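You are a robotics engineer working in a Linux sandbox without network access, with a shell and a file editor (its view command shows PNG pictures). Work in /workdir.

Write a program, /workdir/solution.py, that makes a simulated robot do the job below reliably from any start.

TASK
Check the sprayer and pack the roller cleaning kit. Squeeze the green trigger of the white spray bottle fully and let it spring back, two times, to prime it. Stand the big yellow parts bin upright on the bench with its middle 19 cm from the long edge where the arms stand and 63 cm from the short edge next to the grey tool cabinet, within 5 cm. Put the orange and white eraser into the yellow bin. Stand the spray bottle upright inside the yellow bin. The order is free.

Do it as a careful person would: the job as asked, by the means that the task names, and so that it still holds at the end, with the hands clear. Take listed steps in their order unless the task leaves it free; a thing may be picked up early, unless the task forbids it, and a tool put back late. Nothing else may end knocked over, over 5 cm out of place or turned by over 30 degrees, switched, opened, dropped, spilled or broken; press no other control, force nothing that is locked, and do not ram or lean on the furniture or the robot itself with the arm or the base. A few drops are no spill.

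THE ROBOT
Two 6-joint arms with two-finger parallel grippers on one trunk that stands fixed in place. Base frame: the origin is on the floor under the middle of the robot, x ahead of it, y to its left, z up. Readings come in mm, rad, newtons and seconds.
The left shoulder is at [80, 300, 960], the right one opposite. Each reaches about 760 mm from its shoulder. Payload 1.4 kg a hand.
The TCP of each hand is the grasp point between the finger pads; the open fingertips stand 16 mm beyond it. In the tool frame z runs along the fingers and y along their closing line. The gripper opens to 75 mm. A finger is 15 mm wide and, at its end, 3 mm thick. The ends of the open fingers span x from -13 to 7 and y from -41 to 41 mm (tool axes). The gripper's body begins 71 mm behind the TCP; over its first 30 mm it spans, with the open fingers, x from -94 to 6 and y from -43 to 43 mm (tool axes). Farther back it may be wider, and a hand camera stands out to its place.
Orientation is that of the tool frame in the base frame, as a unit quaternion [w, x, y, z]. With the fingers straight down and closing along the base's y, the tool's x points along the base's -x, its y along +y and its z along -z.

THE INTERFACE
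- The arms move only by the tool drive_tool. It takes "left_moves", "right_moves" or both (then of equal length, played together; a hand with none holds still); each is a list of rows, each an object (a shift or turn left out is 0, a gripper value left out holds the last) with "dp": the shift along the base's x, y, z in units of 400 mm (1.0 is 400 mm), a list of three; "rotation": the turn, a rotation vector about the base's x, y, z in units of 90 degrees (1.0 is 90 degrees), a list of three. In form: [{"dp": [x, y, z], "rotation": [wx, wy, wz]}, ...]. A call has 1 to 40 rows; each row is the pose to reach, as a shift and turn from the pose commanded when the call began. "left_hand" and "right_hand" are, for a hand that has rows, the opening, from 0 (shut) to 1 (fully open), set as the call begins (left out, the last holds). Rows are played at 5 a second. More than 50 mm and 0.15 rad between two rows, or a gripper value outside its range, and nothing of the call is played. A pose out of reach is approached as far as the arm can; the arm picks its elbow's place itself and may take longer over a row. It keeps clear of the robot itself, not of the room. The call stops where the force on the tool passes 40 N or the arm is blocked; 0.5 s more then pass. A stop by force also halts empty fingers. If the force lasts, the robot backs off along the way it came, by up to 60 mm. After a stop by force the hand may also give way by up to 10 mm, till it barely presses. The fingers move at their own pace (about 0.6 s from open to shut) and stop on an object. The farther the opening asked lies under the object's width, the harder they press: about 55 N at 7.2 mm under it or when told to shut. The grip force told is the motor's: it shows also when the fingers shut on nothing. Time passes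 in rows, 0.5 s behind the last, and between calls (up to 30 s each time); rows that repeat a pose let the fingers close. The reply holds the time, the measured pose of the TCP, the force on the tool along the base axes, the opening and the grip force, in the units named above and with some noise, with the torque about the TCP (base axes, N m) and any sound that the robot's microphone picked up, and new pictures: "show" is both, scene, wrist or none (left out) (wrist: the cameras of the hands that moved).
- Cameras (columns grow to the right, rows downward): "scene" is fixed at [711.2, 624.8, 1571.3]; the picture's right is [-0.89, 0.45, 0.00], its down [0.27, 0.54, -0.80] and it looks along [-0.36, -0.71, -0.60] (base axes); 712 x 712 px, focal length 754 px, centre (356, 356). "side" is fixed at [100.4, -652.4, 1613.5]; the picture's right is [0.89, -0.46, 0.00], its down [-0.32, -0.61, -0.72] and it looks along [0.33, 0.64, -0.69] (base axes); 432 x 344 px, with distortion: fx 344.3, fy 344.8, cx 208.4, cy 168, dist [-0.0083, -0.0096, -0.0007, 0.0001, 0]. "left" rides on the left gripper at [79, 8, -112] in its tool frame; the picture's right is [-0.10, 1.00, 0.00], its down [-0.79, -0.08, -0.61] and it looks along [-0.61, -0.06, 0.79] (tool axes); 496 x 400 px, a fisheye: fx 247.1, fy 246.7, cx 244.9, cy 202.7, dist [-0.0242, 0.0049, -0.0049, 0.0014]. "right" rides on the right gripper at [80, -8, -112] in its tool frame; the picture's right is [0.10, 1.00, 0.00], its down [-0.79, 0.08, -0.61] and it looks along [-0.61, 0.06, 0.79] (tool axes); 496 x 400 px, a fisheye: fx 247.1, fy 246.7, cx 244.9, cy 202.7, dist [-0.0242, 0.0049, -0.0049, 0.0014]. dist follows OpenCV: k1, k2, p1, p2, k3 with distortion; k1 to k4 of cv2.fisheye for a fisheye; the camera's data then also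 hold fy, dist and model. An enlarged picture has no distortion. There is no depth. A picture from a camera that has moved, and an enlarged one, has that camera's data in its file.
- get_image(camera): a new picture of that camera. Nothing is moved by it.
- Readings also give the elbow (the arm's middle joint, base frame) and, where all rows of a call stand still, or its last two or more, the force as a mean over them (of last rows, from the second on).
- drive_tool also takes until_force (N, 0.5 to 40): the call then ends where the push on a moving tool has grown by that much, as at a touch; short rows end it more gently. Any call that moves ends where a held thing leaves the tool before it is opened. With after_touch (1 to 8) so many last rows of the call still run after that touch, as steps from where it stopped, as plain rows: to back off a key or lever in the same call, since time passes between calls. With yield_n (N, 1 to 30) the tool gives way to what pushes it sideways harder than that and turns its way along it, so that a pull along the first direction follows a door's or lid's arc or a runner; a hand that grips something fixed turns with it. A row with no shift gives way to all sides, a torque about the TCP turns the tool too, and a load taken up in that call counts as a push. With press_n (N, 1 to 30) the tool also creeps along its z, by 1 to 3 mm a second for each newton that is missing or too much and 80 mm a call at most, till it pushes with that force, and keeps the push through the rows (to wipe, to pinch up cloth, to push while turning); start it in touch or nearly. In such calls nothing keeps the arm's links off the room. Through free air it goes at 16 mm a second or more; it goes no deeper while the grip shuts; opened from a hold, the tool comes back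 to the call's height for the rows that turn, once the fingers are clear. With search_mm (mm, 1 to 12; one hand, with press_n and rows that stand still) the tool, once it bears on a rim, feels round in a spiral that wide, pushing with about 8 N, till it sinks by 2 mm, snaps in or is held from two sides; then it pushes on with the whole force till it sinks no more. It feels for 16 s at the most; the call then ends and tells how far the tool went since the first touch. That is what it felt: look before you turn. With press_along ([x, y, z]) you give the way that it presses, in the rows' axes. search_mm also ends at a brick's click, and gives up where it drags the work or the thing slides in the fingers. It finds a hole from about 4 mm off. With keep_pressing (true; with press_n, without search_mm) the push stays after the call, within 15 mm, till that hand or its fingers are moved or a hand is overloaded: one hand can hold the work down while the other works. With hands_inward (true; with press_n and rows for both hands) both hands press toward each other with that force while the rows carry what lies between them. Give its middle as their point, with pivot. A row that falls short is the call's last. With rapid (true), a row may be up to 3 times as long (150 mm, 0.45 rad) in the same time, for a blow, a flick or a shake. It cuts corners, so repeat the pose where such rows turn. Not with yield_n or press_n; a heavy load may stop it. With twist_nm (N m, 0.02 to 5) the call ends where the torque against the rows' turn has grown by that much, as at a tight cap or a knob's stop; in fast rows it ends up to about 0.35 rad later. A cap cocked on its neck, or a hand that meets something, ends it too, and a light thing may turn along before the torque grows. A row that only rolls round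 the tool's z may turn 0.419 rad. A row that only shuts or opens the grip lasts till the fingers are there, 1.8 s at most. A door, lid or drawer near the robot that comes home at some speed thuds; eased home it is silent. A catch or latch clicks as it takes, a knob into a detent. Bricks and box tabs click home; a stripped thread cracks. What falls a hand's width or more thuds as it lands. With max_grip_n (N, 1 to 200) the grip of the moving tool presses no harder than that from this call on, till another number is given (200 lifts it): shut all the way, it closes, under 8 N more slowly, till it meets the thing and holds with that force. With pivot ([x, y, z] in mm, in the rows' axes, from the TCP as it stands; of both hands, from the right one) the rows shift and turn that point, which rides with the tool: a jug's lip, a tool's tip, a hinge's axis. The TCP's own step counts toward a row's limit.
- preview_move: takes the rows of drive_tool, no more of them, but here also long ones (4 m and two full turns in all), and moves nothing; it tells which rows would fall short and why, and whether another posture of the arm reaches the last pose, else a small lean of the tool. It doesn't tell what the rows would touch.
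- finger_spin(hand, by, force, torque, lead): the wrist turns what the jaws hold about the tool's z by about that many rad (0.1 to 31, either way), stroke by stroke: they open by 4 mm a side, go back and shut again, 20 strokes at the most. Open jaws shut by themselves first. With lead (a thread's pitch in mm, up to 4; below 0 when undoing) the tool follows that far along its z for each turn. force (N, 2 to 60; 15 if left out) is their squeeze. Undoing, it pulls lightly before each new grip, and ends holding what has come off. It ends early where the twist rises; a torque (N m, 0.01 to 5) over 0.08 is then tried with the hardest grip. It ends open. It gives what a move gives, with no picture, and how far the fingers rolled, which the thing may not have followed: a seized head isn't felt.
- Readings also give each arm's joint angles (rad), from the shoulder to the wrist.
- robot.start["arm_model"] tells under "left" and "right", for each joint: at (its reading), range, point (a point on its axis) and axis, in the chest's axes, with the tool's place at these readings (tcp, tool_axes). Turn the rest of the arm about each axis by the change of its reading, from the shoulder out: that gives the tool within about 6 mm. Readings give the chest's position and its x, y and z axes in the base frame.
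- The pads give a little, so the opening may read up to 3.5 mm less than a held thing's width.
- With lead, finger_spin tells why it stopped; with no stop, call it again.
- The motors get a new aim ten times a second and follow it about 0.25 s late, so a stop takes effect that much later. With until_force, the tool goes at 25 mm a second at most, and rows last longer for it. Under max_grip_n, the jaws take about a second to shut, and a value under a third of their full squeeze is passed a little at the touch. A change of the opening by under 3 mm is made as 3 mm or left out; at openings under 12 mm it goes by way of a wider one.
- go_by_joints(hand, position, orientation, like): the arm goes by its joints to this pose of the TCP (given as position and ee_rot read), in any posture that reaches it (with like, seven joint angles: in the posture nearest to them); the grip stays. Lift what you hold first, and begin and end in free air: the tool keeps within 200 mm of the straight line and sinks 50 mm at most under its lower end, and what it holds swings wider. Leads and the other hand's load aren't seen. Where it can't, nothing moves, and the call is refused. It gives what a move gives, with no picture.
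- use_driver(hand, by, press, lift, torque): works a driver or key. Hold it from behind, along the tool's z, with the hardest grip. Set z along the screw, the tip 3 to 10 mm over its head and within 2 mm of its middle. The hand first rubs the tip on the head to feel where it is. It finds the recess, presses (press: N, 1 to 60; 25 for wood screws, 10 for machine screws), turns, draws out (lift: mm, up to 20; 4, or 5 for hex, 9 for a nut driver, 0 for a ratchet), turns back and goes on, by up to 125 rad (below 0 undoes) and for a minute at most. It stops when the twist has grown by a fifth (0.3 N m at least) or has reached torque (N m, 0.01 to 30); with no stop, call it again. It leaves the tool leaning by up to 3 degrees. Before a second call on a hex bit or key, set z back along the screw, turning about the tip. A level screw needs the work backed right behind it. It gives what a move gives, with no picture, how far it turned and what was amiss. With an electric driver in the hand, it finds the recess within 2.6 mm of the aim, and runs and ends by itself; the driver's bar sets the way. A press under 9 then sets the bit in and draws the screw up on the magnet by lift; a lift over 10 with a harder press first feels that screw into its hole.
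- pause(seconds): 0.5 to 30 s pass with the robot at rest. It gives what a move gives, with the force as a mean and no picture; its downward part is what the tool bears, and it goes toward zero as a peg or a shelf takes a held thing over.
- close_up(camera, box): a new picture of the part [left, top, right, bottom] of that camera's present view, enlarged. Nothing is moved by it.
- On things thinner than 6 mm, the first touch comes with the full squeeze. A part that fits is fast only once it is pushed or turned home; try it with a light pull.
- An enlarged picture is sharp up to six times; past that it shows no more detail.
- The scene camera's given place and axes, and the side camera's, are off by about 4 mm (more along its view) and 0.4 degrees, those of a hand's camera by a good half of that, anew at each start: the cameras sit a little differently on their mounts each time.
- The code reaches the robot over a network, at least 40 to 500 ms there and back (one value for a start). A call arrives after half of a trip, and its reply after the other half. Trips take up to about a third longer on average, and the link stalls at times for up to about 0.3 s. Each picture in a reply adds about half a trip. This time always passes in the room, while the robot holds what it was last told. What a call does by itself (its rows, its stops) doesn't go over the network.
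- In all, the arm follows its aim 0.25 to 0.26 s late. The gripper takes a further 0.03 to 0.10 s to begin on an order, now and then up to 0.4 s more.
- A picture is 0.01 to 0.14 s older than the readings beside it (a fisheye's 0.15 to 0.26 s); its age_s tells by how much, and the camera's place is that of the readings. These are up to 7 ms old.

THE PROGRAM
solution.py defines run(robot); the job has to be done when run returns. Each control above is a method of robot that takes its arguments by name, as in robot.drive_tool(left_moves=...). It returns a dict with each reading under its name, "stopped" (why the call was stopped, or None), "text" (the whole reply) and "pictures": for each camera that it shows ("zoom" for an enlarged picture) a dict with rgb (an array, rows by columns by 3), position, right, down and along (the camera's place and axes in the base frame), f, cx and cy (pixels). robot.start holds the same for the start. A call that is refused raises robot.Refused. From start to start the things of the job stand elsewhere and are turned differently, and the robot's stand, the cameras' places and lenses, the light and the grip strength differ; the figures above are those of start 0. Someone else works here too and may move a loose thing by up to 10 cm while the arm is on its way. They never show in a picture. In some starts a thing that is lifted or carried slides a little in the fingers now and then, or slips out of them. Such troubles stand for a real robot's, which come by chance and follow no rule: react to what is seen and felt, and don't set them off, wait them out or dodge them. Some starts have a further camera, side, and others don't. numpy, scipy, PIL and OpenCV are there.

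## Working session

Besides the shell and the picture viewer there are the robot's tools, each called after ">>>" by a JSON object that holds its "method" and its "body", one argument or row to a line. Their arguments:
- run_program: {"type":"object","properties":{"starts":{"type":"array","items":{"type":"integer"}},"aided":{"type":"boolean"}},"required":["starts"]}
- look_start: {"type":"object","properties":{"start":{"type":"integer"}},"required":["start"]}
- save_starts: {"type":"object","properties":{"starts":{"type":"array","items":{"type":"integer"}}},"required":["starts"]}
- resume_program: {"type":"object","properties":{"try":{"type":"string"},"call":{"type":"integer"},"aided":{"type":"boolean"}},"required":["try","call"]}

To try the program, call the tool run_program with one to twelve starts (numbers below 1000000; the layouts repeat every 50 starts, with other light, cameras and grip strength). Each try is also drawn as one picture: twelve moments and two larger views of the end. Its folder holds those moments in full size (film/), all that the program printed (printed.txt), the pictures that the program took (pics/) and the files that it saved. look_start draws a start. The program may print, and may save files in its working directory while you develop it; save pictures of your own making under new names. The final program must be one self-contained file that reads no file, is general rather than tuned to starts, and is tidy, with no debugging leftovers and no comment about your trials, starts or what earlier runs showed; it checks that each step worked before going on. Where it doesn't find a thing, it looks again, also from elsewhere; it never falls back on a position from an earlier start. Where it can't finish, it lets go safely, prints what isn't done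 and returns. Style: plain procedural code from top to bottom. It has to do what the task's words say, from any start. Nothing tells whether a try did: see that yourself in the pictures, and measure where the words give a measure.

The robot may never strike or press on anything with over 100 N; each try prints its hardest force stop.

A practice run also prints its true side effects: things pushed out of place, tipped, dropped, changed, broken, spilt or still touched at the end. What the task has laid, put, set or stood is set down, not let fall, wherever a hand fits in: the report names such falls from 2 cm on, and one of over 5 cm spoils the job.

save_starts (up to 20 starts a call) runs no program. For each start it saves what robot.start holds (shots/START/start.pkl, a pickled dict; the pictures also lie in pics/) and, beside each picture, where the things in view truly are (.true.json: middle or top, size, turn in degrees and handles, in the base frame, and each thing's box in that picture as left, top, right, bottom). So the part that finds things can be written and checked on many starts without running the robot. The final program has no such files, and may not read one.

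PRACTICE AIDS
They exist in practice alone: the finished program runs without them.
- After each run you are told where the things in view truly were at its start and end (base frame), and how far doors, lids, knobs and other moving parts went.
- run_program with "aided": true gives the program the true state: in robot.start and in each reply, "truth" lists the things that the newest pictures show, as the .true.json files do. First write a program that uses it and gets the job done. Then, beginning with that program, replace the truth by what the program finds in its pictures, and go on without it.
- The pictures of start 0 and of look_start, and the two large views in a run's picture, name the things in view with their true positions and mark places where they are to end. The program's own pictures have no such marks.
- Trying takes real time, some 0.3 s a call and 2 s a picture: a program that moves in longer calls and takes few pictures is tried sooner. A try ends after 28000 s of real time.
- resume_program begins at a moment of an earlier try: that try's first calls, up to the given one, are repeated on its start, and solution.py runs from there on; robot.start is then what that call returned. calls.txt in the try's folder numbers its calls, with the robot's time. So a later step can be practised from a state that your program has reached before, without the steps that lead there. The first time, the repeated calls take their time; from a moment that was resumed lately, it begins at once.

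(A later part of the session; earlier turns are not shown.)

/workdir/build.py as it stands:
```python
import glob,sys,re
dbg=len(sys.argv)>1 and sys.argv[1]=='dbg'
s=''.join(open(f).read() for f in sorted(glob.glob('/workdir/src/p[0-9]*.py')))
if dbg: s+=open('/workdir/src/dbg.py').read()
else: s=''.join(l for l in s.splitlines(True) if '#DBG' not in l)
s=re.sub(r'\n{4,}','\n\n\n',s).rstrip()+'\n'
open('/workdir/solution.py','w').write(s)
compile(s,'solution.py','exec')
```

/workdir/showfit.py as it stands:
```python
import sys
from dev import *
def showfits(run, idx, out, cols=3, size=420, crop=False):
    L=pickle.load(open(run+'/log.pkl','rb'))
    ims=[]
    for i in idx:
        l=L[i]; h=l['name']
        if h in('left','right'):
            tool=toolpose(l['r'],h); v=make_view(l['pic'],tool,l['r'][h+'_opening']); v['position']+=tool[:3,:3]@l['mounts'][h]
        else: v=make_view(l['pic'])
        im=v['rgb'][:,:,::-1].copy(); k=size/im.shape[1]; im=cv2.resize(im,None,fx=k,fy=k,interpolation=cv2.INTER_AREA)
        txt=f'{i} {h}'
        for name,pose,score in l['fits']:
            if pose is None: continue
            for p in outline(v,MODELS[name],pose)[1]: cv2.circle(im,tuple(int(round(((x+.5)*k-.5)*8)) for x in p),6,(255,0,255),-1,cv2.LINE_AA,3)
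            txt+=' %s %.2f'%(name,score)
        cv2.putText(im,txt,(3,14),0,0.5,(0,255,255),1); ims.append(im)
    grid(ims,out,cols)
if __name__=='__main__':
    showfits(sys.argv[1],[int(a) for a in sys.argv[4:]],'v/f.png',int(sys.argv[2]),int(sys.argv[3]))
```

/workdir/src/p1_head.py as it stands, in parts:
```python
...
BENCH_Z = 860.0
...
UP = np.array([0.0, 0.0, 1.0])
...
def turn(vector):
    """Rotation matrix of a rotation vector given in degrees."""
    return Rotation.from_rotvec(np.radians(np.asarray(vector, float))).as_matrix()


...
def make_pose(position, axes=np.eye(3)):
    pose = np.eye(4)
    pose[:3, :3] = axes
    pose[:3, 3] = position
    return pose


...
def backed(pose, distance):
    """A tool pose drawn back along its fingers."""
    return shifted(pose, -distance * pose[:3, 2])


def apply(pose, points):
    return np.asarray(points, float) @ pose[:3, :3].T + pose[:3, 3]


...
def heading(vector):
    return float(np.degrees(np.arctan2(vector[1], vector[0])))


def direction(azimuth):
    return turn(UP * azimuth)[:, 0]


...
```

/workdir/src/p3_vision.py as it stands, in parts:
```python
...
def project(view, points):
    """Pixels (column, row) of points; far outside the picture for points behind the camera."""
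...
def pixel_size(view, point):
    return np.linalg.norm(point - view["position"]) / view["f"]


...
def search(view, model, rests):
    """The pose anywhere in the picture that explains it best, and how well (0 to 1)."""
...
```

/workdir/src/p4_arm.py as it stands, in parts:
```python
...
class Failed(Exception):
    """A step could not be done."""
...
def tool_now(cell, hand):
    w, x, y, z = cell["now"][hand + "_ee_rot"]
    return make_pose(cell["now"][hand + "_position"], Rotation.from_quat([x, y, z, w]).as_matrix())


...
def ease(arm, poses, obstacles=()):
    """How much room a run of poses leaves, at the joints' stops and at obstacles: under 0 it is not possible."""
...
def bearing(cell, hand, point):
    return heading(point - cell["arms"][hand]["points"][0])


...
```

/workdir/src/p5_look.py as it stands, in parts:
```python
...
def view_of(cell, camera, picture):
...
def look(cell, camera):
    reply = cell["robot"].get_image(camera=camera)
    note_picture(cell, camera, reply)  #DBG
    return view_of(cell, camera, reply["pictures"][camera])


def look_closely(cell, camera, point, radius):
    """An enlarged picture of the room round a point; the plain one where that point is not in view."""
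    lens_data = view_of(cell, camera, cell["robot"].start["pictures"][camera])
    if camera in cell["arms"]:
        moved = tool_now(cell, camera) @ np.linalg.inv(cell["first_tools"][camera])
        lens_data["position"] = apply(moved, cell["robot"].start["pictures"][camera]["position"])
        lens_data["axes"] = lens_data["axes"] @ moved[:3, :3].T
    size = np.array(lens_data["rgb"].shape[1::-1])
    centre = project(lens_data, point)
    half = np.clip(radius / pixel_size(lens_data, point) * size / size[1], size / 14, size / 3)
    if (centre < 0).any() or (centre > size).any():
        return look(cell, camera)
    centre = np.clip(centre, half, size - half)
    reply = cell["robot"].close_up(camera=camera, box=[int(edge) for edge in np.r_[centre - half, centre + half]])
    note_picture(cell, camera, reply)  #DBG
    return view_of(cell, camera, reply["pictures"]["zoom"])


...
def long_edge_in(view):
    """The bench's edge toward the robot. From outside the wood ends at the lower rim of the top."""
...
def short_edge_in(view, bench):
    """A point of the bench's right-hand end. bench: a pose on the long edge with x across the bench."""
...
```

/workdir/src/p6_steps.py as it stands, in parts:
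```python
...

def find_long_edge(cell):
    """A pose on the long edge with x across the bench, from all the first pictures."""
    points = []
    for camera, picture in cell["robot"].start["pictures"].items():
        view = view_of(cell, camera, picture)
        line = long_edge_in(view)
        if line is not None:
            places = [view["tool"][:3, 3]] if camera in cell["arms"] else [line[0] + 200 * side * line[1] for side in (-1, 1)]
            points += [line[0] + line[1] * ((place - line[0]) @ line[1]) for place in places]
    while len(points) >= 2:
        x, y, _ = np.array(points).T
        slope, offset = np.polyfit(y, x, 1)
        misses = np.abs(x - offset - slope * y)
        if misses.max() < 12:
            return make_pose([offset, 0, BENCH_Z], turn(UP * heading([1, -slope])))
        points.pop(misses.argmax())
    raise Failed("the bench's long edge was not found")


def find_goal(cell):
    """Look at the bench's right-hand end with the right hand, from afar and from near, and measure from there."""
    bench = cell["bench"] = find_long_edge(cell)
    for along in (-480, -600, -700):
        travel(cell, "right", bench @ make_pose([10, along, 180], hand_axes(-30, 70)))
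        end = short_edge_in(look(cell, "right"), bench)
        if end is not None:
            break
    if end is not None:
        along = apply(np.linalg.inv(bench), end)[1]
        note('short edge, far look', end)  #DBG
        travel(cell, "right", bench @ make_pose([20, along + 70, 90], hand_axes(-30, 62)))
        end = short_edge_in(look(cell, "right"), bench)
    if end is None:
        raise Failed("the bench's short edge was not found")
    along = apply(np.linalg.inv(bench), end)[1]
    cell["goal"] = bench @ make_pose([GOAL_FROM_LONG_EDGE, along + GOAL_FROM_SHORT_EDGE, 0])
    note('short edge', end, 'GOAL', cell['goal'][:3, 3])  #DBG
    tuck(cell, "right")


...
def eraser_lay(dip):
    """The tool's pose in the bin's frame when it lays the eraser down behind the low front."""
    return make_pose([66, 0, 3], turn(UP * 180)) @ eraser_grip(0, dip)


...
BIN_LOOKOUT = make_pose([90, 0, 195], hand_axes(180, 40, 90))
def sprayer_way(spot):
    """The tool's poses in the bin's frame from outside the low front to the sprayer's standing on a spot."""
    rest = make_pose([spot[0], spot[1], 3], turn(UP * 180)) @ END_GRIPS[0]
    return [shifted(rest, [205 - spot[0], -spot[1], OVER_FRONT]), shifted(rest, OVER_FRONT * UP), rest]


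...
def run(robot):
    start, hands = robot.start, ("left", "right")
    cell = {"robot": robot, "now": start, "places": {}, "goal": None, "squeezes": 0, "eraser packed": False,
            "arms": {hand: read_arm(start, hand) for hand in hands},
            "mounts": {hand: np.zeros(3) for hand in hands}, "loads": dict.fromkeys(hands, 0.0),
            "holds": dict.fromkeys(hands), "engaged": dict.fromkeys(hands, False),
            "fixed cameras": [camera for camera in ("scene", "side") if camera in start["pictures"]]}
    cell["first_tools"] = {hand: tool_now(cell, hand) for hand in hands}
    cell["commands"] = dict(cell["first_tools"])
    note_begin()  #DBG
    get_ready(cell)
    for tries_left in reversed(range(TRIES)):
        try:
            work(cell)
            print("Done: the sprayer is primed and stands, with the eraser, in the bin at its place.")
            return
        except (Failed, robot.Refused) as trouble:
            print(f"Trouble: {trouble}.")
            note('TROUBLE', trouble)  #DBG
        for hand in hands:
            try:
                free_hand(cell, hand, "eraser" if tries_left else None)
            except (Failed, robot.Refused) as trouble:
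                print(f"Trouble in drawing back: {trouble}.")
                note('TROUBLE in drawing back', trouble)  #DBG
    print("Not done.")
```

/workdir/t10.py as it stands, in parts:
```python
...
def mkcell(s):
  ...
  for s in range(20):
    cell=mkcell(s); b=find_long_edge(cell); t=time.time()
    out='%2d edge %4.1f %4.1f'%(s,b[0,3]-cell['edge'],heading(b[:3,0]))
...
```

```bash
cd /workdir && python3 - <<'E'
s=open('src/p6_steps.py').read()
a=s.index('def find_long_edge('); b=s.index('    for along in (-480')
s=s[:a]+'''def find_long_edge(views):
    """A pose on the long edge with x across the bench, from pictures that agree on it; else None."""
    points = []
    for view in views:
        line = long_edge_in(view)
        if line is not None:
            middle, along, _ = line
            places = [middle - 200 * along, middle + 200 * along] if view["tool"] is None else [view["tool"][:3, 3]]
            points += [middle + along * ((place - middle) @ along) for place in places]
    while len(points) >= 2:
        x, y, _ = np.array(points).T
        slope, offset = np.polyfit(y, x, 1)
        misses = np.abs(x - offset - slope * y)
        if misses.max() < 12:
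            return make_pose([offset, 0, BENCH_Z], turn(UP * heading([1, -slope])))
        points.pop(misses.argmax())
    return None


def find_goal(cell):
    """Find the long edge; look at the bench's right-hand end from afar and from near; measure from both."""
    bench = find_long_edge(cell["first views"].values())
    if bench is None:
        bench = find_long_edge([look(cell, camera) for camera in cell["first views"]])
    if bench is None:
        raise Failed("the bench's long edge was not found")
    cell["bench"] = bench
'''+s[b:]
s=s.replace('''    cell["first_tools"] = {hand: tool_now(cell, hand) for hand in hands}
    cell["commands"] = dict(cell["first_tools"])
''','''    cell["commands"] = {hand: tool_now(cell, hand) for hand in hands}
    cell["first views"] = {camera: view_of(cell, camera, picture) for camera, picture in start["pictures"].items()}
''')
open('src/p6_steps.py','w').write(s)
s=open('src/p5_look.py').read()
s=s.replace('''    lens_data = view_of(cell, camera, cell["robot"].start["pictures"][camera])
    if camera in cell["arms"]:
        moved = tool_now(cell, camera) @ np.linalg.inv(cell["first_tools"][camera])
        lens_data["position"] = apply(moved, cell["robot"].start["pictures"][camera]["position"])
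        lens_data["axes"] = lens_data["axes"] @ moved[:3, :3].T
    size = np.array(lens_data["rgb"].shape[1::-1])
    centre = project(lens_data, point)
    half = np.clip(radius / pixel_size(lens_data, point) * size / size[1], size / 14, size / 3)
''','''    first = cell["first views"][camera]
    if camera in cell["arms"]:
        point = apply(first["tool"] @ np.linalg.inv(tool_now(cell, camera)), point)
    size = np.array(first["rgb"].shape[1::-1])
    centre = project(first, point)
    half = np.clip(radius / pixel_size(first, point) * size / size[1], size / 14, size / 3)
''')
open('src/p5_look.py','w').write(s)
s=open('t10.py').read()
s=s.replace("b=find_long_edge(cell)","b=find_long_edge([view_of(cell,c,p) for c,p in cell['robot'].start['pictures'].items()])")
open('t10.py','w').write(s)
E
python3 build.py dbg
cat > summ.py <<'E'
import sys,re,glob
for d in sys.argv[1:]:
    L=open(d+'/dbg.txt').read().splitlines()
    print('==',d,open(d+'/printed.txt').read().strip().replace('\n',' | ')[-400:])
    for l in L:
        if re.search(r'TROUBLE|REST|bin plan|in bin frame|free spot|GOAL|stopped|thud|blocked',l): print('  ',l.strip()[:170])
    print('  ',L[-1].strip()[:200])
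E
```

```text
(no output)
```

>>> {"method": "run_program", "body": {
  "starts": [0,2,4,9],
  "aided": true
}}

```text
start 0: the program ran to its end; ended at 266 s after 163 calls; force stops 0; side effects: none; picture: runs/009_start0/film.png
truly, at the start (base frame, mm): cleaner spray trigger middle [546.0, 296.0, 1085.0], turned to -0.0 degrees (shut 0.0, open 20.0); parts bin middle [471.0, -230.0, 922.0], turned 2.0 degrees; workbench front strip top [460.0, 150.0, 860.0], turned -90.0 degrees; eraser middle [449.0, 255.0, 866.0], turned -153.0 degrees; cleaner spray middle [555.0, 260.0, 995.0], turned -75.0 degrees; yellow disc left tip middle [630.0, -434.0, 861.0], turned to -0.0 degrees (shut 0.0, open 50.0); yellow disc left wing middle [626.0, -459.0, 861.0], turned to -0.0 degrees (shut 0.0, open 50.0); yellow disc right tip middle [655.0, -425.0, 861.0], turned to -0.0 degrees (shut 0.0, open 50.0); small hex key middle [641.0, -231.0, 861.0], turned -75.0 degrees; light test card middle [635.0, 480.0, 860.0], its own corners [[608.0, 523.0, 860.0], [614.0, 433.0, 860.0], [662.0, 437.0, 860.0], [656.0, 527.0, 860.0]], 100% lying open; yellow scoring disc middle [657.0, -470.0, 861.0], turned 110.0 degrees; yellow disc right wing middle [674.0, -441.0, 861.0], turned to -0.0 degrees (shut 0.0, open 50.0); blue disc right wing middle [645.0, -201.0, 861.0], turned to -0.0 degrees (shut 0.0, open 50.0); tommy bar middle [695.0, -320.0, 863.0], turned 8.0 degrees; blue disc right tip middle [669.0, -210.0, 861.0], turned to -0.0 degrees (shut 0.0, open 50.0); blue scoring disc middle [651.0, -168.0, 861.0], turned -50.0 degrees
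truly, at the end (base frame, mm): cleaner spray trigger middle [541.0, -52.0, 1089.0], turned to -0.0 degrees (shut 0.0, open 20.0); parts bin middle [523.0, -59.0, 922.0], turned -115.0 degrees; workbench front strip top [460.0, 150.0, 860.0], turned -90.0 degrees; eraser middle [469.0, -33.0, 870.0], turned 155.0 degrees; cleaner spray middle [574.0, -67.0, 999.0], turned -25.0 degrees; small hex key middle [641.0, -231.0, 861.0], turned -75.0 degrees; blue disc right wing middle [645.0, -201.0, 861.0], turned to -0.0 degrees (shut 0.0, open 50.0); blue scoring disc middle [651.0, -168.0, 861.0], turned -50.0 degrees
truly, parts that move: cleaner spray trigger turns from 0 (shut) to 20 (open) degrees: -0 at the start, -0 to 20 on the way, -0 at the end; yellow disc left tip turns from 0 (shut) to 50 (open) degrees: -0 at the start, -0 to -0 on the way, -0 at the end; yellow disc left wing turns from 0 (shut) to 50 (open) degrees: -0 at the start, -0 to -0 on the way, -0 at the end; yellow disc right tip turns from 0 (shut) to 50 (open) degrees: -0 at the start, -0 to -0 on the way, -0 at the end; yellow disc right wing turns from 0 (shut) to 50 (open) degrees: -0 at the start, -0 to -0 on the way, -0 at the end; blue disc right wing turns from 0 (shut) to 50 (open) degrees: -0 at the start, -0 to -0 on the way, -0 at the end; blue disc right tip turns from 0 (shut) to 50 (open) degrees: -0 at the start, -0 to -0 on the way, -0 at the end; blue disc left tip turns from 0 (shut) to 50 (open) degrees: -0 at the start, -0 to -0 on the way, -0 at the end
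Done: the sprayer is primed and stands, with the eraser, in the bin at its place.

start 2: the program ran to its end; ended at 1132 s after 756 calls; force stops 0; side effects: none; picture: runs/009_start2/film.png
truly, at the start (base frame, mm): cleaner spray trigger middle [573.0, 231.0, 1085.0], turned to -0.0 degrees (shut 0.0, open 20.0); parts bin middle [475.0, -340.0, 922.0], turned -178.0 degrees; workbench front strip top [510.0, 100.0, 860.0], turned -90.0 degrees; eraser middle [460.0, 48.0, 866.0], turned -55.0 degrees; cleaner spray middle [610.0, 236.0, 995.0], turned 8.0 degrees; light test card middle [685.0, 430.0, 860.0], its own corners [[658.0, 473.0, 860.0], [664.0, 383.0, 860.0], [712.0, 387.0, 860.0], [706.0, 477.0, 860.0]], 100% lying open; medium test card middle [685.0, 540.0, 860.0], its own corners [[666.0, 587.0, 860.0], [656.0, 498.0, 860.0], [704.0, 493.0, 860.0], [714.0, 582.0, 860.0]], 100% lying open; small hex key middle [691.0, -281.0, 861.0], turned -75.0 degrees; blue disc right wing middle [695.0, -251.0, 861.0], turned to -0.0 degrees (shut 0.0, open 50.0); blue scoring disc middle [701.0, -218.0, 861.0], turned -50.0 degrees; blue disc right tip middle [719.0, -260.0, 861.0], turned to -0.0 degrees (shut 0.0, open 50.0); blue disc left wing middle [735.0, -219.0, 861.0], turned to -0.0 degrees (shut 0.0, open 50.0); blue disc left tip middle [739.0, -244.0, 861.0], turned to -0.0 degrees (shut 0.0, open 50.0); bone folder middle [774.0, 525.0, 863.0], turned -78.0 degrees; yellow disc left tip middle [680.0, -484.0, 861.0], turned to -0.0 degrees (shut 0.0, open 50.0)
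truly, at the end (base frame, mm): cleaner spray trigger middle [566.0, 383.0, 1085.0], turned to -0.0 degrees (shut 0.0, open 20.0); parts bin middle [527.0, -242.0, 923.0], turned -116.0 degrees; workbench front strip top [510.0, 100.0, 860.0], turned -90.0 degrees; eraser middle [469.0, 180.0, 866.0], turned -36.0 degrees; cleaner spray middle [587.0, 413.0, 995.0], turned 55.0 degrees
truly, parts that move: cleaner spray trigger turns from 0 (shut) to 20 (open) degrees: -0 at the start, -0 to 20 on the way, -0 at the end; blue disc right wing turns from 0 (shut) to 50 (open) degrees: -0 at the start, -0 to -0 on the way, -0 at the end; blue disc right tip turns from 0 (shut) to 50 (open) degrees: -0 at the start, -0 to -0 on the way, -0 at the end; blue disc left wing turns from 0 (shut) to 50 (open) degrees: -0 at the start, -0 to -0 on the way, -0 at the end; blue disc left tip turns from 0 (shut) to 50 (open) degrees: -0 at the start, -0 to -0 on the way, -0 at the end; yellow disc left tip turns from 0 (shut) to 50 (open) degrees: -0 at the start, -0 to -0 on the way, -0 at the end; yellow disc left wing turns from 0 (shut) to 50 (open) degrees: -0 at the start, -0 to -0 on the way, -0 at the end; yellow disc right tip turns from 0 (shut) to 50 (open) degrees: -0 at the start, -0 to -0 on the way, -0 at the end
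Trouble: the bin could not be stood at its place.
Trouble: the bin could not be stood at its place.
Trouble: the bin could not be stood at its place.
Trouble: the bin could not be stood at its place.
Trouble: the bin could not be stood at its place.
Trouble: the bin could not be stood at its place.
Trouble: the bin could not be stood at its place.
Trouble: the bin could not be stood at its place.
Not done.

start 4: the program ran to its end; ended at 281 s after 191 calls; force stops 0; side effects: none; picture: runs/009_start4/film.png
truly, at the start (base frame, mm): cleaner spray trigger middle [492.0, 319.0, 1085.0], turned to -0.0 degrees (shut 0.0, open 20.0); parts bin middle [459.0, -229.0, 922.0], turned 91.0 degrees; workbench front strip top [460.0, 150.0, 860.0], turned -90.0 degrees; eraser middle [444.0, 199.0, 866.0], turned -43.0 degrees; cleaner spray middle [528.0, 327.0, 995.0], turned 13.0 degrees; yellow disc left wing middle [626.0, -459.0, 861.0], turned to -0.0 degrees (shut 0.0, open 50.0); yellow disc left tip middle [630.0, -434.0, 861.0], turned to -0.0 degrees (shut 0.0, open 50.0); yellow disc right tip middle [655.0, -425.0, 861.0], turned to -0.0 degrees (shut 0.0, open 50.0); yellow scoring disc middle [657.0, -470.0, 861.0], turned 110.0 degrees; yellow disc right wing middle [674.0, -441.0, 861.0], turned to -0.0 degrees (shut 0.0, open 50.0); small hex key middle [641.0, -231.0, 861.0], turned -75.0 degrees; tommy bar middle [695.0, -320.0, 863.0], turned 8.0 degrees; blue disc right wing middle [645.0, -201.0, 861.0], turned to -0.0 degrees (shut 0.0, open 50.0); blue disc right tip middle [669.0, -210.0, 861.0], turned to -0.0 degrees (shut 0.0, open 50.0); blue scoring disc middle [651.0, -168.0, 861.0], turned -50.0 degrees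; light test card middle [635.0, 480.0, 860.0], its own corners [[608.0, 523.0, 860.0], [614.0, 433.0, 860.0], [662.0, 437.0, 860.0], [656.0, 527.0, 860.0]], 100% lying open
truly, at the end (base frame, mm): cleaner spray trigger middle [515.0, -85.0, 1089.0], turned to -0.0 degrees (shut 0.0, open 20.0); parts bin middle [509.0, -64.0, 922.0], turned -134.0 degrees; workbench front strip top [460.0, 150.0, 860.0], turned -90.0 degrees; eraser middle [466.0, -18.0, 870.0], turned -45.0 degrees; cleaner spray middle [542.0, -110.0, 999.0], turned -43.0 degrees; small hex key middle [641.0, -231.0, 861.0], turned -75.0 degrees; blue disc right wing middle [645.0, -201.0, 861.0], turned to -0.0 degrees (shut 0.0, open 50.0); blue scoring disc middle [651.0, -168.0, 861.0], turned -50.0 degrees
truly, parts that move: cleaner spray trigger turns from 0 (shut) to 20 (open) degrees: -0 at the start, -0 to 20 on the way, -0 at the end; yellow disc left wing turns from 0 (shut) to 50 (open) degrees: -0 at the start, -0 to -0 on the way, -0 at the end; yellow disc left tip turns from 0 (shut) to 50 (open) degrees: -0 at the start, -0 to -0 on the way, -0 at the end; yellow disc right tip turns from 0 (shut) to 50 (open) degrees: -0 at the start, -0 to -0 on the way, -0 at the end; yellow disc right wing turns from 0 (shut) to 50 (open) degrees: -0 at the start, -0 to -0 on the way, -0 at the end; blue disc right wing turns from 0 (shut) to 50 (open) degrees: -0 at the start, -0 to -0 on the way, -0 at the end; blue disc right tip turns from 0 (shut) to 50 (open) degrees: -0 at the start, -0 to -0 on the way, -0 at the end; blue disc left tip turns from 0 (shut) to 50 (open) degrees: -0 at the start, -0 to -0 on the way, -0 at the end
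Trouble: the eraser is not where it was seen.
Done: the sprayer is primed and stands, with the eraser, in the bin at its place.

start 9: the program ran to its end; ended at 311 s after 200 calls; force stops 0; side effects: none; picture: runs/009_start9/film.png
truly, at the start (base frame, mm): cleaner spray trigger middle [564.0, 144.0, 1085.0], turned to -0.0 degrees (shut 0.0, open 20.0); parts bin middle [530.0, -320.0, 922.0], turned -90.0 degrees; workbench front strip top [510.0, 100.0, 860.0], turned -90.0 degrees; eraser middle [418.0, -7.0, 866.0], turned -63.0 degrees; cleaner spray middle [547.0, 111.0, 995.0], turned -117.0 degrees; light test card middle [685.0, 430.0, 860.0], its own corners [[658.0, 473.0, 860.0], [664.0, 383.0, 860.0], [712.0, 387.0, 860.0], [706.0, 477.0, 860.0]], 100% lying open; medium test card middle [685.0, 540.0, 860.0], its own corners [[666.0, 587.0, 860.0], [656.0, 498.0, 860.0], [704.0, 493.0, 860.0], [714.0, 582.0, 860.0]], 100% lying open; small hex key middle [691.0, -281.0, 861.0], turned -75.0 degrees; blue disc right wing middle [695.0, -251.0, 861.0], turned to -0.0 degrees (shut 0.0, open 50.0); blue scoring disc middle [701.0, -218.0, 861.0], turned -50.0 degrees; blue disc right tip middle [719.0, -260.0, 861.0], turned to -0.0 degrees (shut 0.0, open 50.0); yellow disc left tip middle [680.0, -484.0, 861.0], turned to -0.0 degrees (shut 0.0, open 50.0); yellow disc left wing middle [676.0, -509.0, 861.0], turned to -0.0 degrees (shut 0.0, open 50.0); yellow disc right tip middle [705.0, -475.0, 861.0], turned to -0.0 degrees (shut 0.0, open 50.0); blue disc left wing middle [735.0, -219.0, 861.0], turned to -0.0 degrees (shut 0.0, open 50.0); blue disc left tip middle [739.0, -244.0, 861.0], turned to -0.0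 degrees (shut 0.0, open 50.0)
truly, at the end (base frame, mm): cleaner spray trigger middle [606.0, 455.0, 1085.0], turned to -0.0 degrees (shut 0.0, open 20.0); parts bin middle [570.0, -137.0, 923.0], turned -130.0 degrees; workbench front strip top [510.0, 100.0, 860.0], turned -90.0 degrees; eraser middle [522.0, -95.0, 870.0], turned -41.0 degrees; cleaner spray middle [589.0, 423.0, 995.0], turned -117.0 degrees
truly, parts that move: cleaner spray trigger turns from 0 (shut) to 20 (open) degrees: -0 at the start, -0 to 20 on the way, -0 at the end; blue disc right wing turns from 0 (shut) to 50 (open) degrees: -0 at the start, -0 to -0 on the way, -0 at the end; blue disc right tip turns from 0 (shut) to 50 (open) degrees: -0 at the start, -0 to -0 on the way, -0 at the end; yellow disc left tip turns from 0 (shut) to 50 (open) degrees: -0 at the start, -0 to -0 on the way, -0 at the end; yellow disc left wing turns from 0 (shut) to 50 (open) degrees: -0 at the start, -0 to -0 on the way, -0 at the end; yellow disc right tip turns from 0 (shut) to 50 (open) degrees: -0 at the start, -0 to -0 on the way, -0 at the end; blue disc left wing turns from 0 (shut) to 50 (open) degrees: -0 at the start, -0 to -0 on the way, -0 at the end; blue disc left tip turns from 0 (shut) to 50 (open) degrees: -0 at the start, -0 to -0 on the way, -0 at the end
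Trouble: the sprayer is not where it was seen.
Trouble: the eraser is not where it was seen.
Trouble: the bin has left its place.
Trouble: the bin has left its place.
Trouble: the bin has left its place.
Trouble: the bin has left its place.
Trouble: the bin has left its place.
Trouble: the bin has left its place.
Not done.
```

```bash
cd /workdir && python3 summ.py runs/009_start0 runs/009_start4 runs/009_start9; python3 summ.py runs/009_start2 | head -12; grep -n -B8 -m1 TROUBLE runs/009_start4/dbg.txt | cut -c1-200;  grep -n -B12 -m3 TROUBLE runs/009_start9/dbg.txt | cut -c1-200
```

```text
== runs/009_start0 Done: the sprayer is primed and stands, with the eraser, in the bin at its place.
   short edge [ 348.6 -696.5  860. ] GOAL [522.3 -67.7 860. ]
   #11 REST [ 1.5 -1.7 -3. ] T [538, 487] y-28.0 t1 z860.0
   bin plan [18] [ 466.6 -177.3  860. ] -88.39899583741631 -158.48096273728441 7.279088764547052
   #26 REST [ 0.5 -5.3  7.3] T [467, -178] y-67.0 t2 z860.0
   bin plan [3] [516.1 -62.7 860. ] -157.3921075896856 153.5190372627156 8.155333988208957
   #29 REST [ 6.2 -2.7  2.3] T [522, -60] y-115.0 t3 z860.0
   #36 REST [ 4.  -3.8  5.8] T [469, -33] y155.0 t2 z864.0
   eraser in bin frame [57.8  5.3 -8.9] 0.2835536876910404
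   free spot (-42, -20) 12.243088587519562
   #44 REST [-1.3 -0.6 10.9] T [572, -67] y-25.0 t1 z864.0
   #47 look bin T [523, -59] y-115.0 t0 z860.0 sprayer T [574, -67] y-25.0 t0 z864.0 eraser T [469, -33] y155.0 t0 z864.0
== runs/009_start4 Trouble: the eraser is not where it was seen. | Done: the sprayer is primed and stands, with the eraser, in the bin at its place.
   short edge [ 356.8 -704.8  860. ] GOAL [519.3 -74.  860. ]
   #12 REST [ 0.1 -0.8  0.1] T [530, 485] y67.0 t2 z859.0
   TROUBLE the eraser is not where it was seen
   bin plan [2] [ 464.8 -184.3  860. ] 0.6721843395147384 80.82698678704755 8.060552650171802
   #37 REST [ 0.6  5.8 -0.4] T [463, -189] y168.0 t4 z860.0
   bin plan [15] [513.1 -69.  860. ] 80.58446436611733 140.8269867870475 23.479118734855035
   #41 REST [-2.1  4.8  4.9] T [509, -64] y-134.0 t0 z860.0
   #48 REST [ 2.7 -2.7  4.6] T [466, -18] y-45.0 t0 z864.0
   eraser in bin frame [65.   3.3 -3.9] 178.67460608745486
   free spot (-38, 12) 15.91957247378842
   #58 REST [-1.2  0.9 17.3] T [539, -105] y-43.0 t2 z863.0
   #61 look bin T [509, -64] y-134.0 t0 z860.0 sprayer T [542, -110] y-43.0 t0 z864.0 eraser T [466, -18] y-45.0 t0 z864.0
== runs/009_start9 Trouble: the sprayer is not where it was seen. | Trouble: the eraser is not where it was seen. | Trouble: the bin has left its place. | Trouble: the bin has left its place. | Trouble: the bin has left its place. | Trouble: the bin has left its place. | Trouble: the bin has left its place. | Trouble: the bin has left its place. | Not done.
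   short edge [ 393.9 -763.8  860. ] GOAL [ 568.7 -134.9  860. ]
   #10 REST [ 0.5 -0.5 -2. ] T [589, 420] y-112.0 t1 z859.0
   TROUBLE the sprayer is not where it was seen
   #20 REST [-0.  -0.8  0.2] T [588, 420] y-120.0 t1 z859.0
   TROUBLE the eraser is not where it was seen
   bin plan [7] [ 562.6 -129.7  860. ] -179.97642545612663 139.45489644565717 10.738724853174492
   #42 REST [ 5.6 -4.1  4.2] T [571, -136] y-130.0 t1 z860.0
   #48 REST [ 2.7 -2.2  6.6] T [524, -96] y-41.0 t10 z864.0
   eraser in bin frame [67.2  2.7 -1.4] 179.5405505039374
   TROUBLE the bin has left its place
   eraser in bin frame [71.3  2.2  7. ] 177.84679582301996
   TROUBLE the bin has left its place
   eraser in bin frame [71.4  2.   7. ] 177.64696043516514
   TROUBLE the bin has left its place
   eraser in bin frame [71.9  2.1  7.3] 177.78707346110738
   TROUBLE the bin has left its place
   eraser in bin frame [71.6  1.8  7.2] 177.73489003883438
   TROUBLE the bin has left its place
   eraser in bin frame [70.8  2.2  6.6] 177.41104661926792
   TROUBLE the bin has left its place
   t311 r [ 284. -227. 1070.] err [ 0.1  0.3 -0.4] [ 0.   0.1 -0.1] lead [-2. -1. -0.] F [ 1. -1.  0.] op 39.8
== runs/009_start2 t be stood at its place. | Trouble: the bin could not be stood at its place. | Trouble: the bin could not be stood at its place. | Trouble: the bin could not be stood at its place. | Trouble: the bin could not be stood at its place. | Trouble: the bin could not be stood at its place. | Trouble: the bin could not be stood at its place. | Trouble: the bin could not be stood at its place. | Not done.
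   short edge [ 412.6 -769.6  860. ] GOAL [ 579.1 -138.2  860. ]
   #10 REST [-0.3 -0.6 -0.1] T [582, 416] y58.0 t3 z860.0
   bin plan [19] [ 525.  -248.7  860. ] 91.17828791892649 154.82873708107675 26.865803819279822
   #22 REST [0.5 5.1 0.2] T [525, -250] y-116.0 t0 z860.0
   bin plan [3] [ 525.  -248.7  860. ] 154.88748844329155 154.82873708107672 24.402877420603584
   #28 REST [ 0.3  0.2 -0.9] T [523, -246] y-116.0 t0 z860.0
   bin plan [3] [ 525.  -248.7  860. ] 153.95663757161887 154.82873708107675 24.402877420603584
   #32 REST [4.4 1.5 3.5] T [530, -246] y-115.0 t0 z860.0
   bin plan [3] [ 525.  -248.7  860. ] 156.36454296487784 154.82873708107672 24.402877420603584
   #35 REST [ 0.5  0.1 -1. ] T [525, -246] y-116.0 t0 z860.0
   TROUBLE the bin could not be stood at its place
75-  #22 left eraser [449.2 197.1 865.5] y-40 lean [-0.4  0.4] s 0.90 T [444, 199] y-43.0 t0 z860.0
76-  home_in 80 off [-23.1   1.6   2.9] [-1.  -0.9 -2.1]
77-    t101 l [421. 221. 955.] err [-1.8  0.8  0. ] [-0.3 -0.2 -0.3] lead [ 2. -1. -0.] F [-3.  2. -1.] op 50.0  
78-  #23 left eraser [447.5 195.  869.7] y-41 lean [ 0.9 -0.5] s 0.93 T [444, 199] y-43.0 t0 z860.0
79-  home_in 80 off [-3.7 -1.8 -2.7] [0.2 1.9 0.1]
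80-  home_in 30 off [-2.9 -1.8 47.3] [0.2 1.9 0.1]
81-    t103 l [437. 203. 918.] err [-1.2  0.4  2.9] [-0.2 -0.7 -0.1] lead [ 1. -0. -3.] F [-2.  1.  0.] op 50.0  
82-  #24 left eraser [447.7 194.7 869.3] y-41 lean [ 1.1 -0.5] s 0.00 T [430, 112] y-41.0 t0 z860.0
83:TROUBLE the eraser is not where it was seen
27-    t44 l [ 537.  112. 1074.] err [1.  1.2 4.2] [-0.2 -0.5 -0.1] lead [-2. -1. 85.] F [-2. -0. -8.] op 32.4  
28-    t46 l [ 538.  112. 1096.] err [  2.2   0.6 -10.9] [ 0.3  1.2 -0. ] lead [ -6.   1. 102.] F [ -0.   1. -11.] op 32.4  
29-    t48 l [ 535.  112. 1105.] err [-0.5  0.7 -2.1] [ 0.1  0.6 -0.1] lead [ -8.   1. 104.] F [  1.   0. -11.] op 32.4  
30-    t53 l [ 571.  421. 1108.] err [-1.3 -0.7  1.1] [-0.2  0.1  0.5] lead [-0. -1. 57.] F [-4. -3. -9.] op 32.2  
31-    t55 l [ 573.  422. 1100.] err [0.4 0.1 7.2] [-0.2  0.   0.4] lead [-1. -1. 51.] F [-0. -1. -5.] op 32.2  
32-    t56 l [ 572.  422. 1092.] err [-0.8 -0.5 -0.1] [ 0.2 -0.  -0. ] lead [ 0.  0. 51.] F [-0. -0. -6.] op 32.2  
33-    t59 l [ 572.  421. 1069.] err [-0.1 -1.5 19. ] [ 0.8 -1.8 -0.1] lead [ 3.  3. 38.] F [-0.  0. -2.] op 32.2  
34-    t61 l [ 573.  422. 1067.] err [ 0.6  1.  -2. ] [-0.5  0.4  0.3] lead [-1. -1.  2.] F [2. 1. 1.] op 32.2  
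35-  #10 REST [ 0.5 -0.5 -2. ] T [589, 420] y-112.0 t1 z859.0
36-    t62 l [ 573.  422. 1067.] err [0.  0.8 0. ] [-0.2  0.2  0.3] lead [ 0. -1.  0.] F [-0.  0. -0.] op 32.2  
37-    t64 l [ 573.  423. 1067.]  lead [-0. -1.  0.] F [ 0.  1. -0.] op 52.2  
38-  #11 left sprayer [580.6 421.7 867.7] y60 lean [-0.  -2.5] s 0.67 T [588, 423] y-112.0 t0 z860.0
39:TROUBLE the sprayer is not where it was seen
--
93-    t135 l [ 586.  436. 1066.]  lead [ 1. -1. -2.] F [-1.  0.  0.] op 75.0  
94-trigger [0.72, 0.57, 0.45] -0.0
95-  #29 left sprayer [581.3 421.8 867.5] y61 lean [-0.6 -0.5] s 0.72 T [589, 423] y-117.0 t0 z860.0
96-    t139 l [ 509.  482. 1062.] err [ 4.4  0.4 -5.7] [-0.5  0.6  0.2] lead [-4. -0.  6.] F [4. 2. 1.] op 75.0  
97-easiest eraser 41.76746478350172 (array([ 2.4,  0. , 18.9]), array([ 0.5,  0. , -0.9]))
98-    t145 l [393.  24. 951.] err [-3.3  3.7  1.2] [0.1 0.1 0.2] lead [ 3. -4. -1.] F [-5.  3. -2.] op 75.0  
99-    t147 l [395.  23. 951.]  lead [ 1. -2. -2.] F [-3.  2. -2.] op 50.0  
100-  #30 left eraser [418.5 -11.6 868.6] y-62 lean [ 2.1 -0.4] s 0.92 T [418, -7] y-63.0 t0 z860.0
101-  home_in 80 off [-8.8  4.3 -3.4] [ 0.4  1.  -3. ]
102-  home_in 30 off [-9.   5.3 46.6] [ 0.4  1.  -3. ]
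103-    t149 l [411.   2. 916.] err [-1.8  3.   1.8] [ 0.2  0.1 -0.2] lead [ 2. -3. -2.] F [-4.  4. -1.] op 50.0  
104-  #31 left eraser [433.9 -73.1 868.4] y-62 lean [1.4 0.9] s 0.91 T [435, -69] y-63.0 t0 z860.0
105:TROUBLE the eraser is not where it was seen
--
162-  home_in 80 off [ 1.8 -1.7  0.8] [-0.5  0.5 -1.3]
163-    t227 l [519. -97. 904.] err [-0.1  0.1  4.3] [-0.4 -0.4 -0.7] lead [ 0. -0. -4.] F [-7.  6. -2.] op 21.0  
164-    t229 l [ 522. -100.  896.] err [ 2.1 -2.4 11.9] [-0.9 -1.  -0.5] lead [ -2.   2. -12.] F [ 7. -5.  5.] op 21.0  
165-    t230 l [522. -99. 896.] err [0.6 0.2 0.7] [-0.2 -0.2 -0. ] lead [-1. -0. -1.] F [ 6. -5.  1.] op 21.0  
166-  #48 REST [ 2.7 -2.2  6.6] T [524, -96] y-41.0 t10 z864.0
167-    t232 l [522. -99. 897.] err [-0.6  0.5  0.3] [0.2 0.2 0. ] lead [ 1. -0. -0.] F [ 7. -5.  2.] op 21.0  
168-    t234 l [521. -99. 896.]  lead [ 1. -1.  0.] F [-4.  2. -2.] op 32.0  
169-    t236 l [475. -55. 978.] err [ 1.3 -2.4 -6.4] [0.2 0.2 0.1] lead [-1.  2.  6.] F [ 5. -4.  1.] op 32.0  
170-    t242 l [ 499.  -78. 1055.] err [-1.2  3.5  0.3] [ 0.1  0.7 -0. ] lead [ 1. -3. -0.] F [-4.  5. -2.] op 32.0  
171-  #49 left bin [ 567.  -144.2  862.4] y141 lean [-2.   2.6] s 0.88 T [570, -137] y-130.0 t0 z860.0
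172-  #50 left eraser [ 515.6 -102.6  861. ] y-39 lean [-1.2  3.1] s 0.87 T [522, -95] y-41.0 t0 z864.0
173-eraser in bin frame [67.2  2.7 -1.4] 179.5405505039374
174:TROUBLE the bin has left its place
```

```bash
cd /workdir && grep -h "short edge" runs/009_start*/dbg.txt; cat > t15.py <<'E'
from t10 import *
c=mkcell(2); arm=c['arms']['left']
for g in ([570,-120],[579,-138],[590,-150]):
  for sh in (8,20):
    f=bearing(c,'left',np.array([*g,860]))+180
    for sw in (0,):
        P=make_pose(np.array([*g,860])+sh*direction(f),turn(UP*(f+sw)))
        print(g,sh,'spr',[round(ease(arm,[P@s])) for s in sprayer_way((-38,0))],'look',round(ease(arm,[P@BIN_LOOKOUT])),'lay',[(round(ease(arm,[P@backed(eraser_lay(d),80)])),round(ease(arm,[P@eraser_lay(d)]))) for d in (66,61,56,52)])
for s in range(20):
    c=mkcell(s); views={k:view_of(c,k,p) for k,p in c['robot'].start['pictures'].items()}
    out='%2d'%s
    for k in ('scene','side','right'):
        e=short_edge_in(views[k],c['bench']); out+=' %s %s'%(k,'  -  ' if e is None else '%5.0f'%(e[1]-(c['goal'][1,3]-630)))
    print(out, views['scene']['position'].round(), views['side']['position'].round())
E
python3 t15.py; python3 showfit.py runs/009_start9 3 420 6 7 11
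```

```text
short edge, far look [ 342.  -704.6  860. ]
short edge [ 348.6 -696.5  860. ] GOAL [522.3 -67.7 860. ]
short edge, far look [ 390.7 -765.7  860. ]
short edge [ 412.6 -769.6  860. ] GOAL [ 579.1 -138.2  860. ]
short edge, far look [ 363.3 -705.3  860. ]
short edge [ 356.8 -704.8  860. ] GOAL [519.3 -74.  860. ]
short edge, far look [ 374.9 -770.1  860. ]
short edge [ 393.9 -763.8  860. ] GOAL [ 568.7 -134.9  860. ]
[570, -120] 8 spr [58, 17, 64] look 32 lay [(-1, -1), (12, 2), (41, 25), (53, 37)]
[570, -120] 20 spr [56, 27, 62] look 32 lay [(-1, -1), (23, 14), (45, 36), (55, 37)]
[579, -138] 8 spr [61, 2, 48] look 32 lay [(-1, -1), (-1, -1), (25, 7), (48, 25)]
[579, -138] 20 spr [59, 12, 60] look 32 lay [(-1, -1), (7, -1), (35, 18), (52, 36)]
[590, -150] 8 spr [64, -1, 32] look 31 lay [(-1, -1), (-1, -1), (10, -1), (33, 9)]
[590, -150] 20 spr [61, -1, 44] look 32 lay [(-1, -1), (-1, -1), (21, 3), (44, 20)]
 0 scene    25 side   -   right   -25 [ 711.  625. 1571.] [ 100. -652. 1614.]
 1 scene   -   side   -38 right   -40 [  250. -1012.  1701.] [   78. -1766.  2160.]
 2 scene    -4 side   -   right    73 [ 239.  472. 1751.] [ 194. -606. 1756.]
 3 scene   -   side     5 right    -8 [ 886. -215. 1797.] [ 110.  408. 1797.]
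 4 scene   -   side   -   right    11 [1305. -240. 1896.] [ 687. -502. 1774.]
 5 scene    25 side   -   right    10 [ 334.  773. 1568.] [1173.   66. 1568.]
 6 scene   -   side   -   right    -1 [1160.  -20. 1538.] [1123. -748. 1710.]
 7 scene   -   side   -20 right   -28 [ 843. -952. 1737.] [ 1145. -1649.  2221.]
 8 scene   -   side   -   right   -31 [ 899. -398. 1720.] [ 257. -624. 1720.]
 9 scene    -4 side    -4 right   -   [ 534.  542. 1741.] [ -47.  657. 1998.]
10 scene   -   side   -   right   -   [ 966. -334. 1670.] [  99. -462. 1665.]
11 scene   -   side   -   right    10 [  24. -804. 2009.] [ 587. -652. 1748.]
12 scene   -   side     1 right    68 [ -28. -563. 1739.] [ -433. -1017.  2185.]
13 scene   -   side   -   right   -48 [ 687. -745. 1529.] [1483.  -57. 1703.]
14 scene   -   side   -   right    20 [ 986. -519. 1501.] [1478.   47. 1669.]
15 scene   -   side     7 right   -   [ 821.  150. 1795.] [ 346.  565. 1691.]
16 scene     8 side   -   right    16 [1043.  291. 1540.] [ 923. -989. 1721.]
17 scene   -   side   -   right    15 [1233. -764. 1708.] [  97. -996. 1823.]
18 scene   -   side   -   right    19 [ -64. -715. 2051.] [ 727. -517. 1801.]
19 scene   -   side   -   right    -5 [ 924. -552. 1522.] [1460.    1. 1692.]
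```

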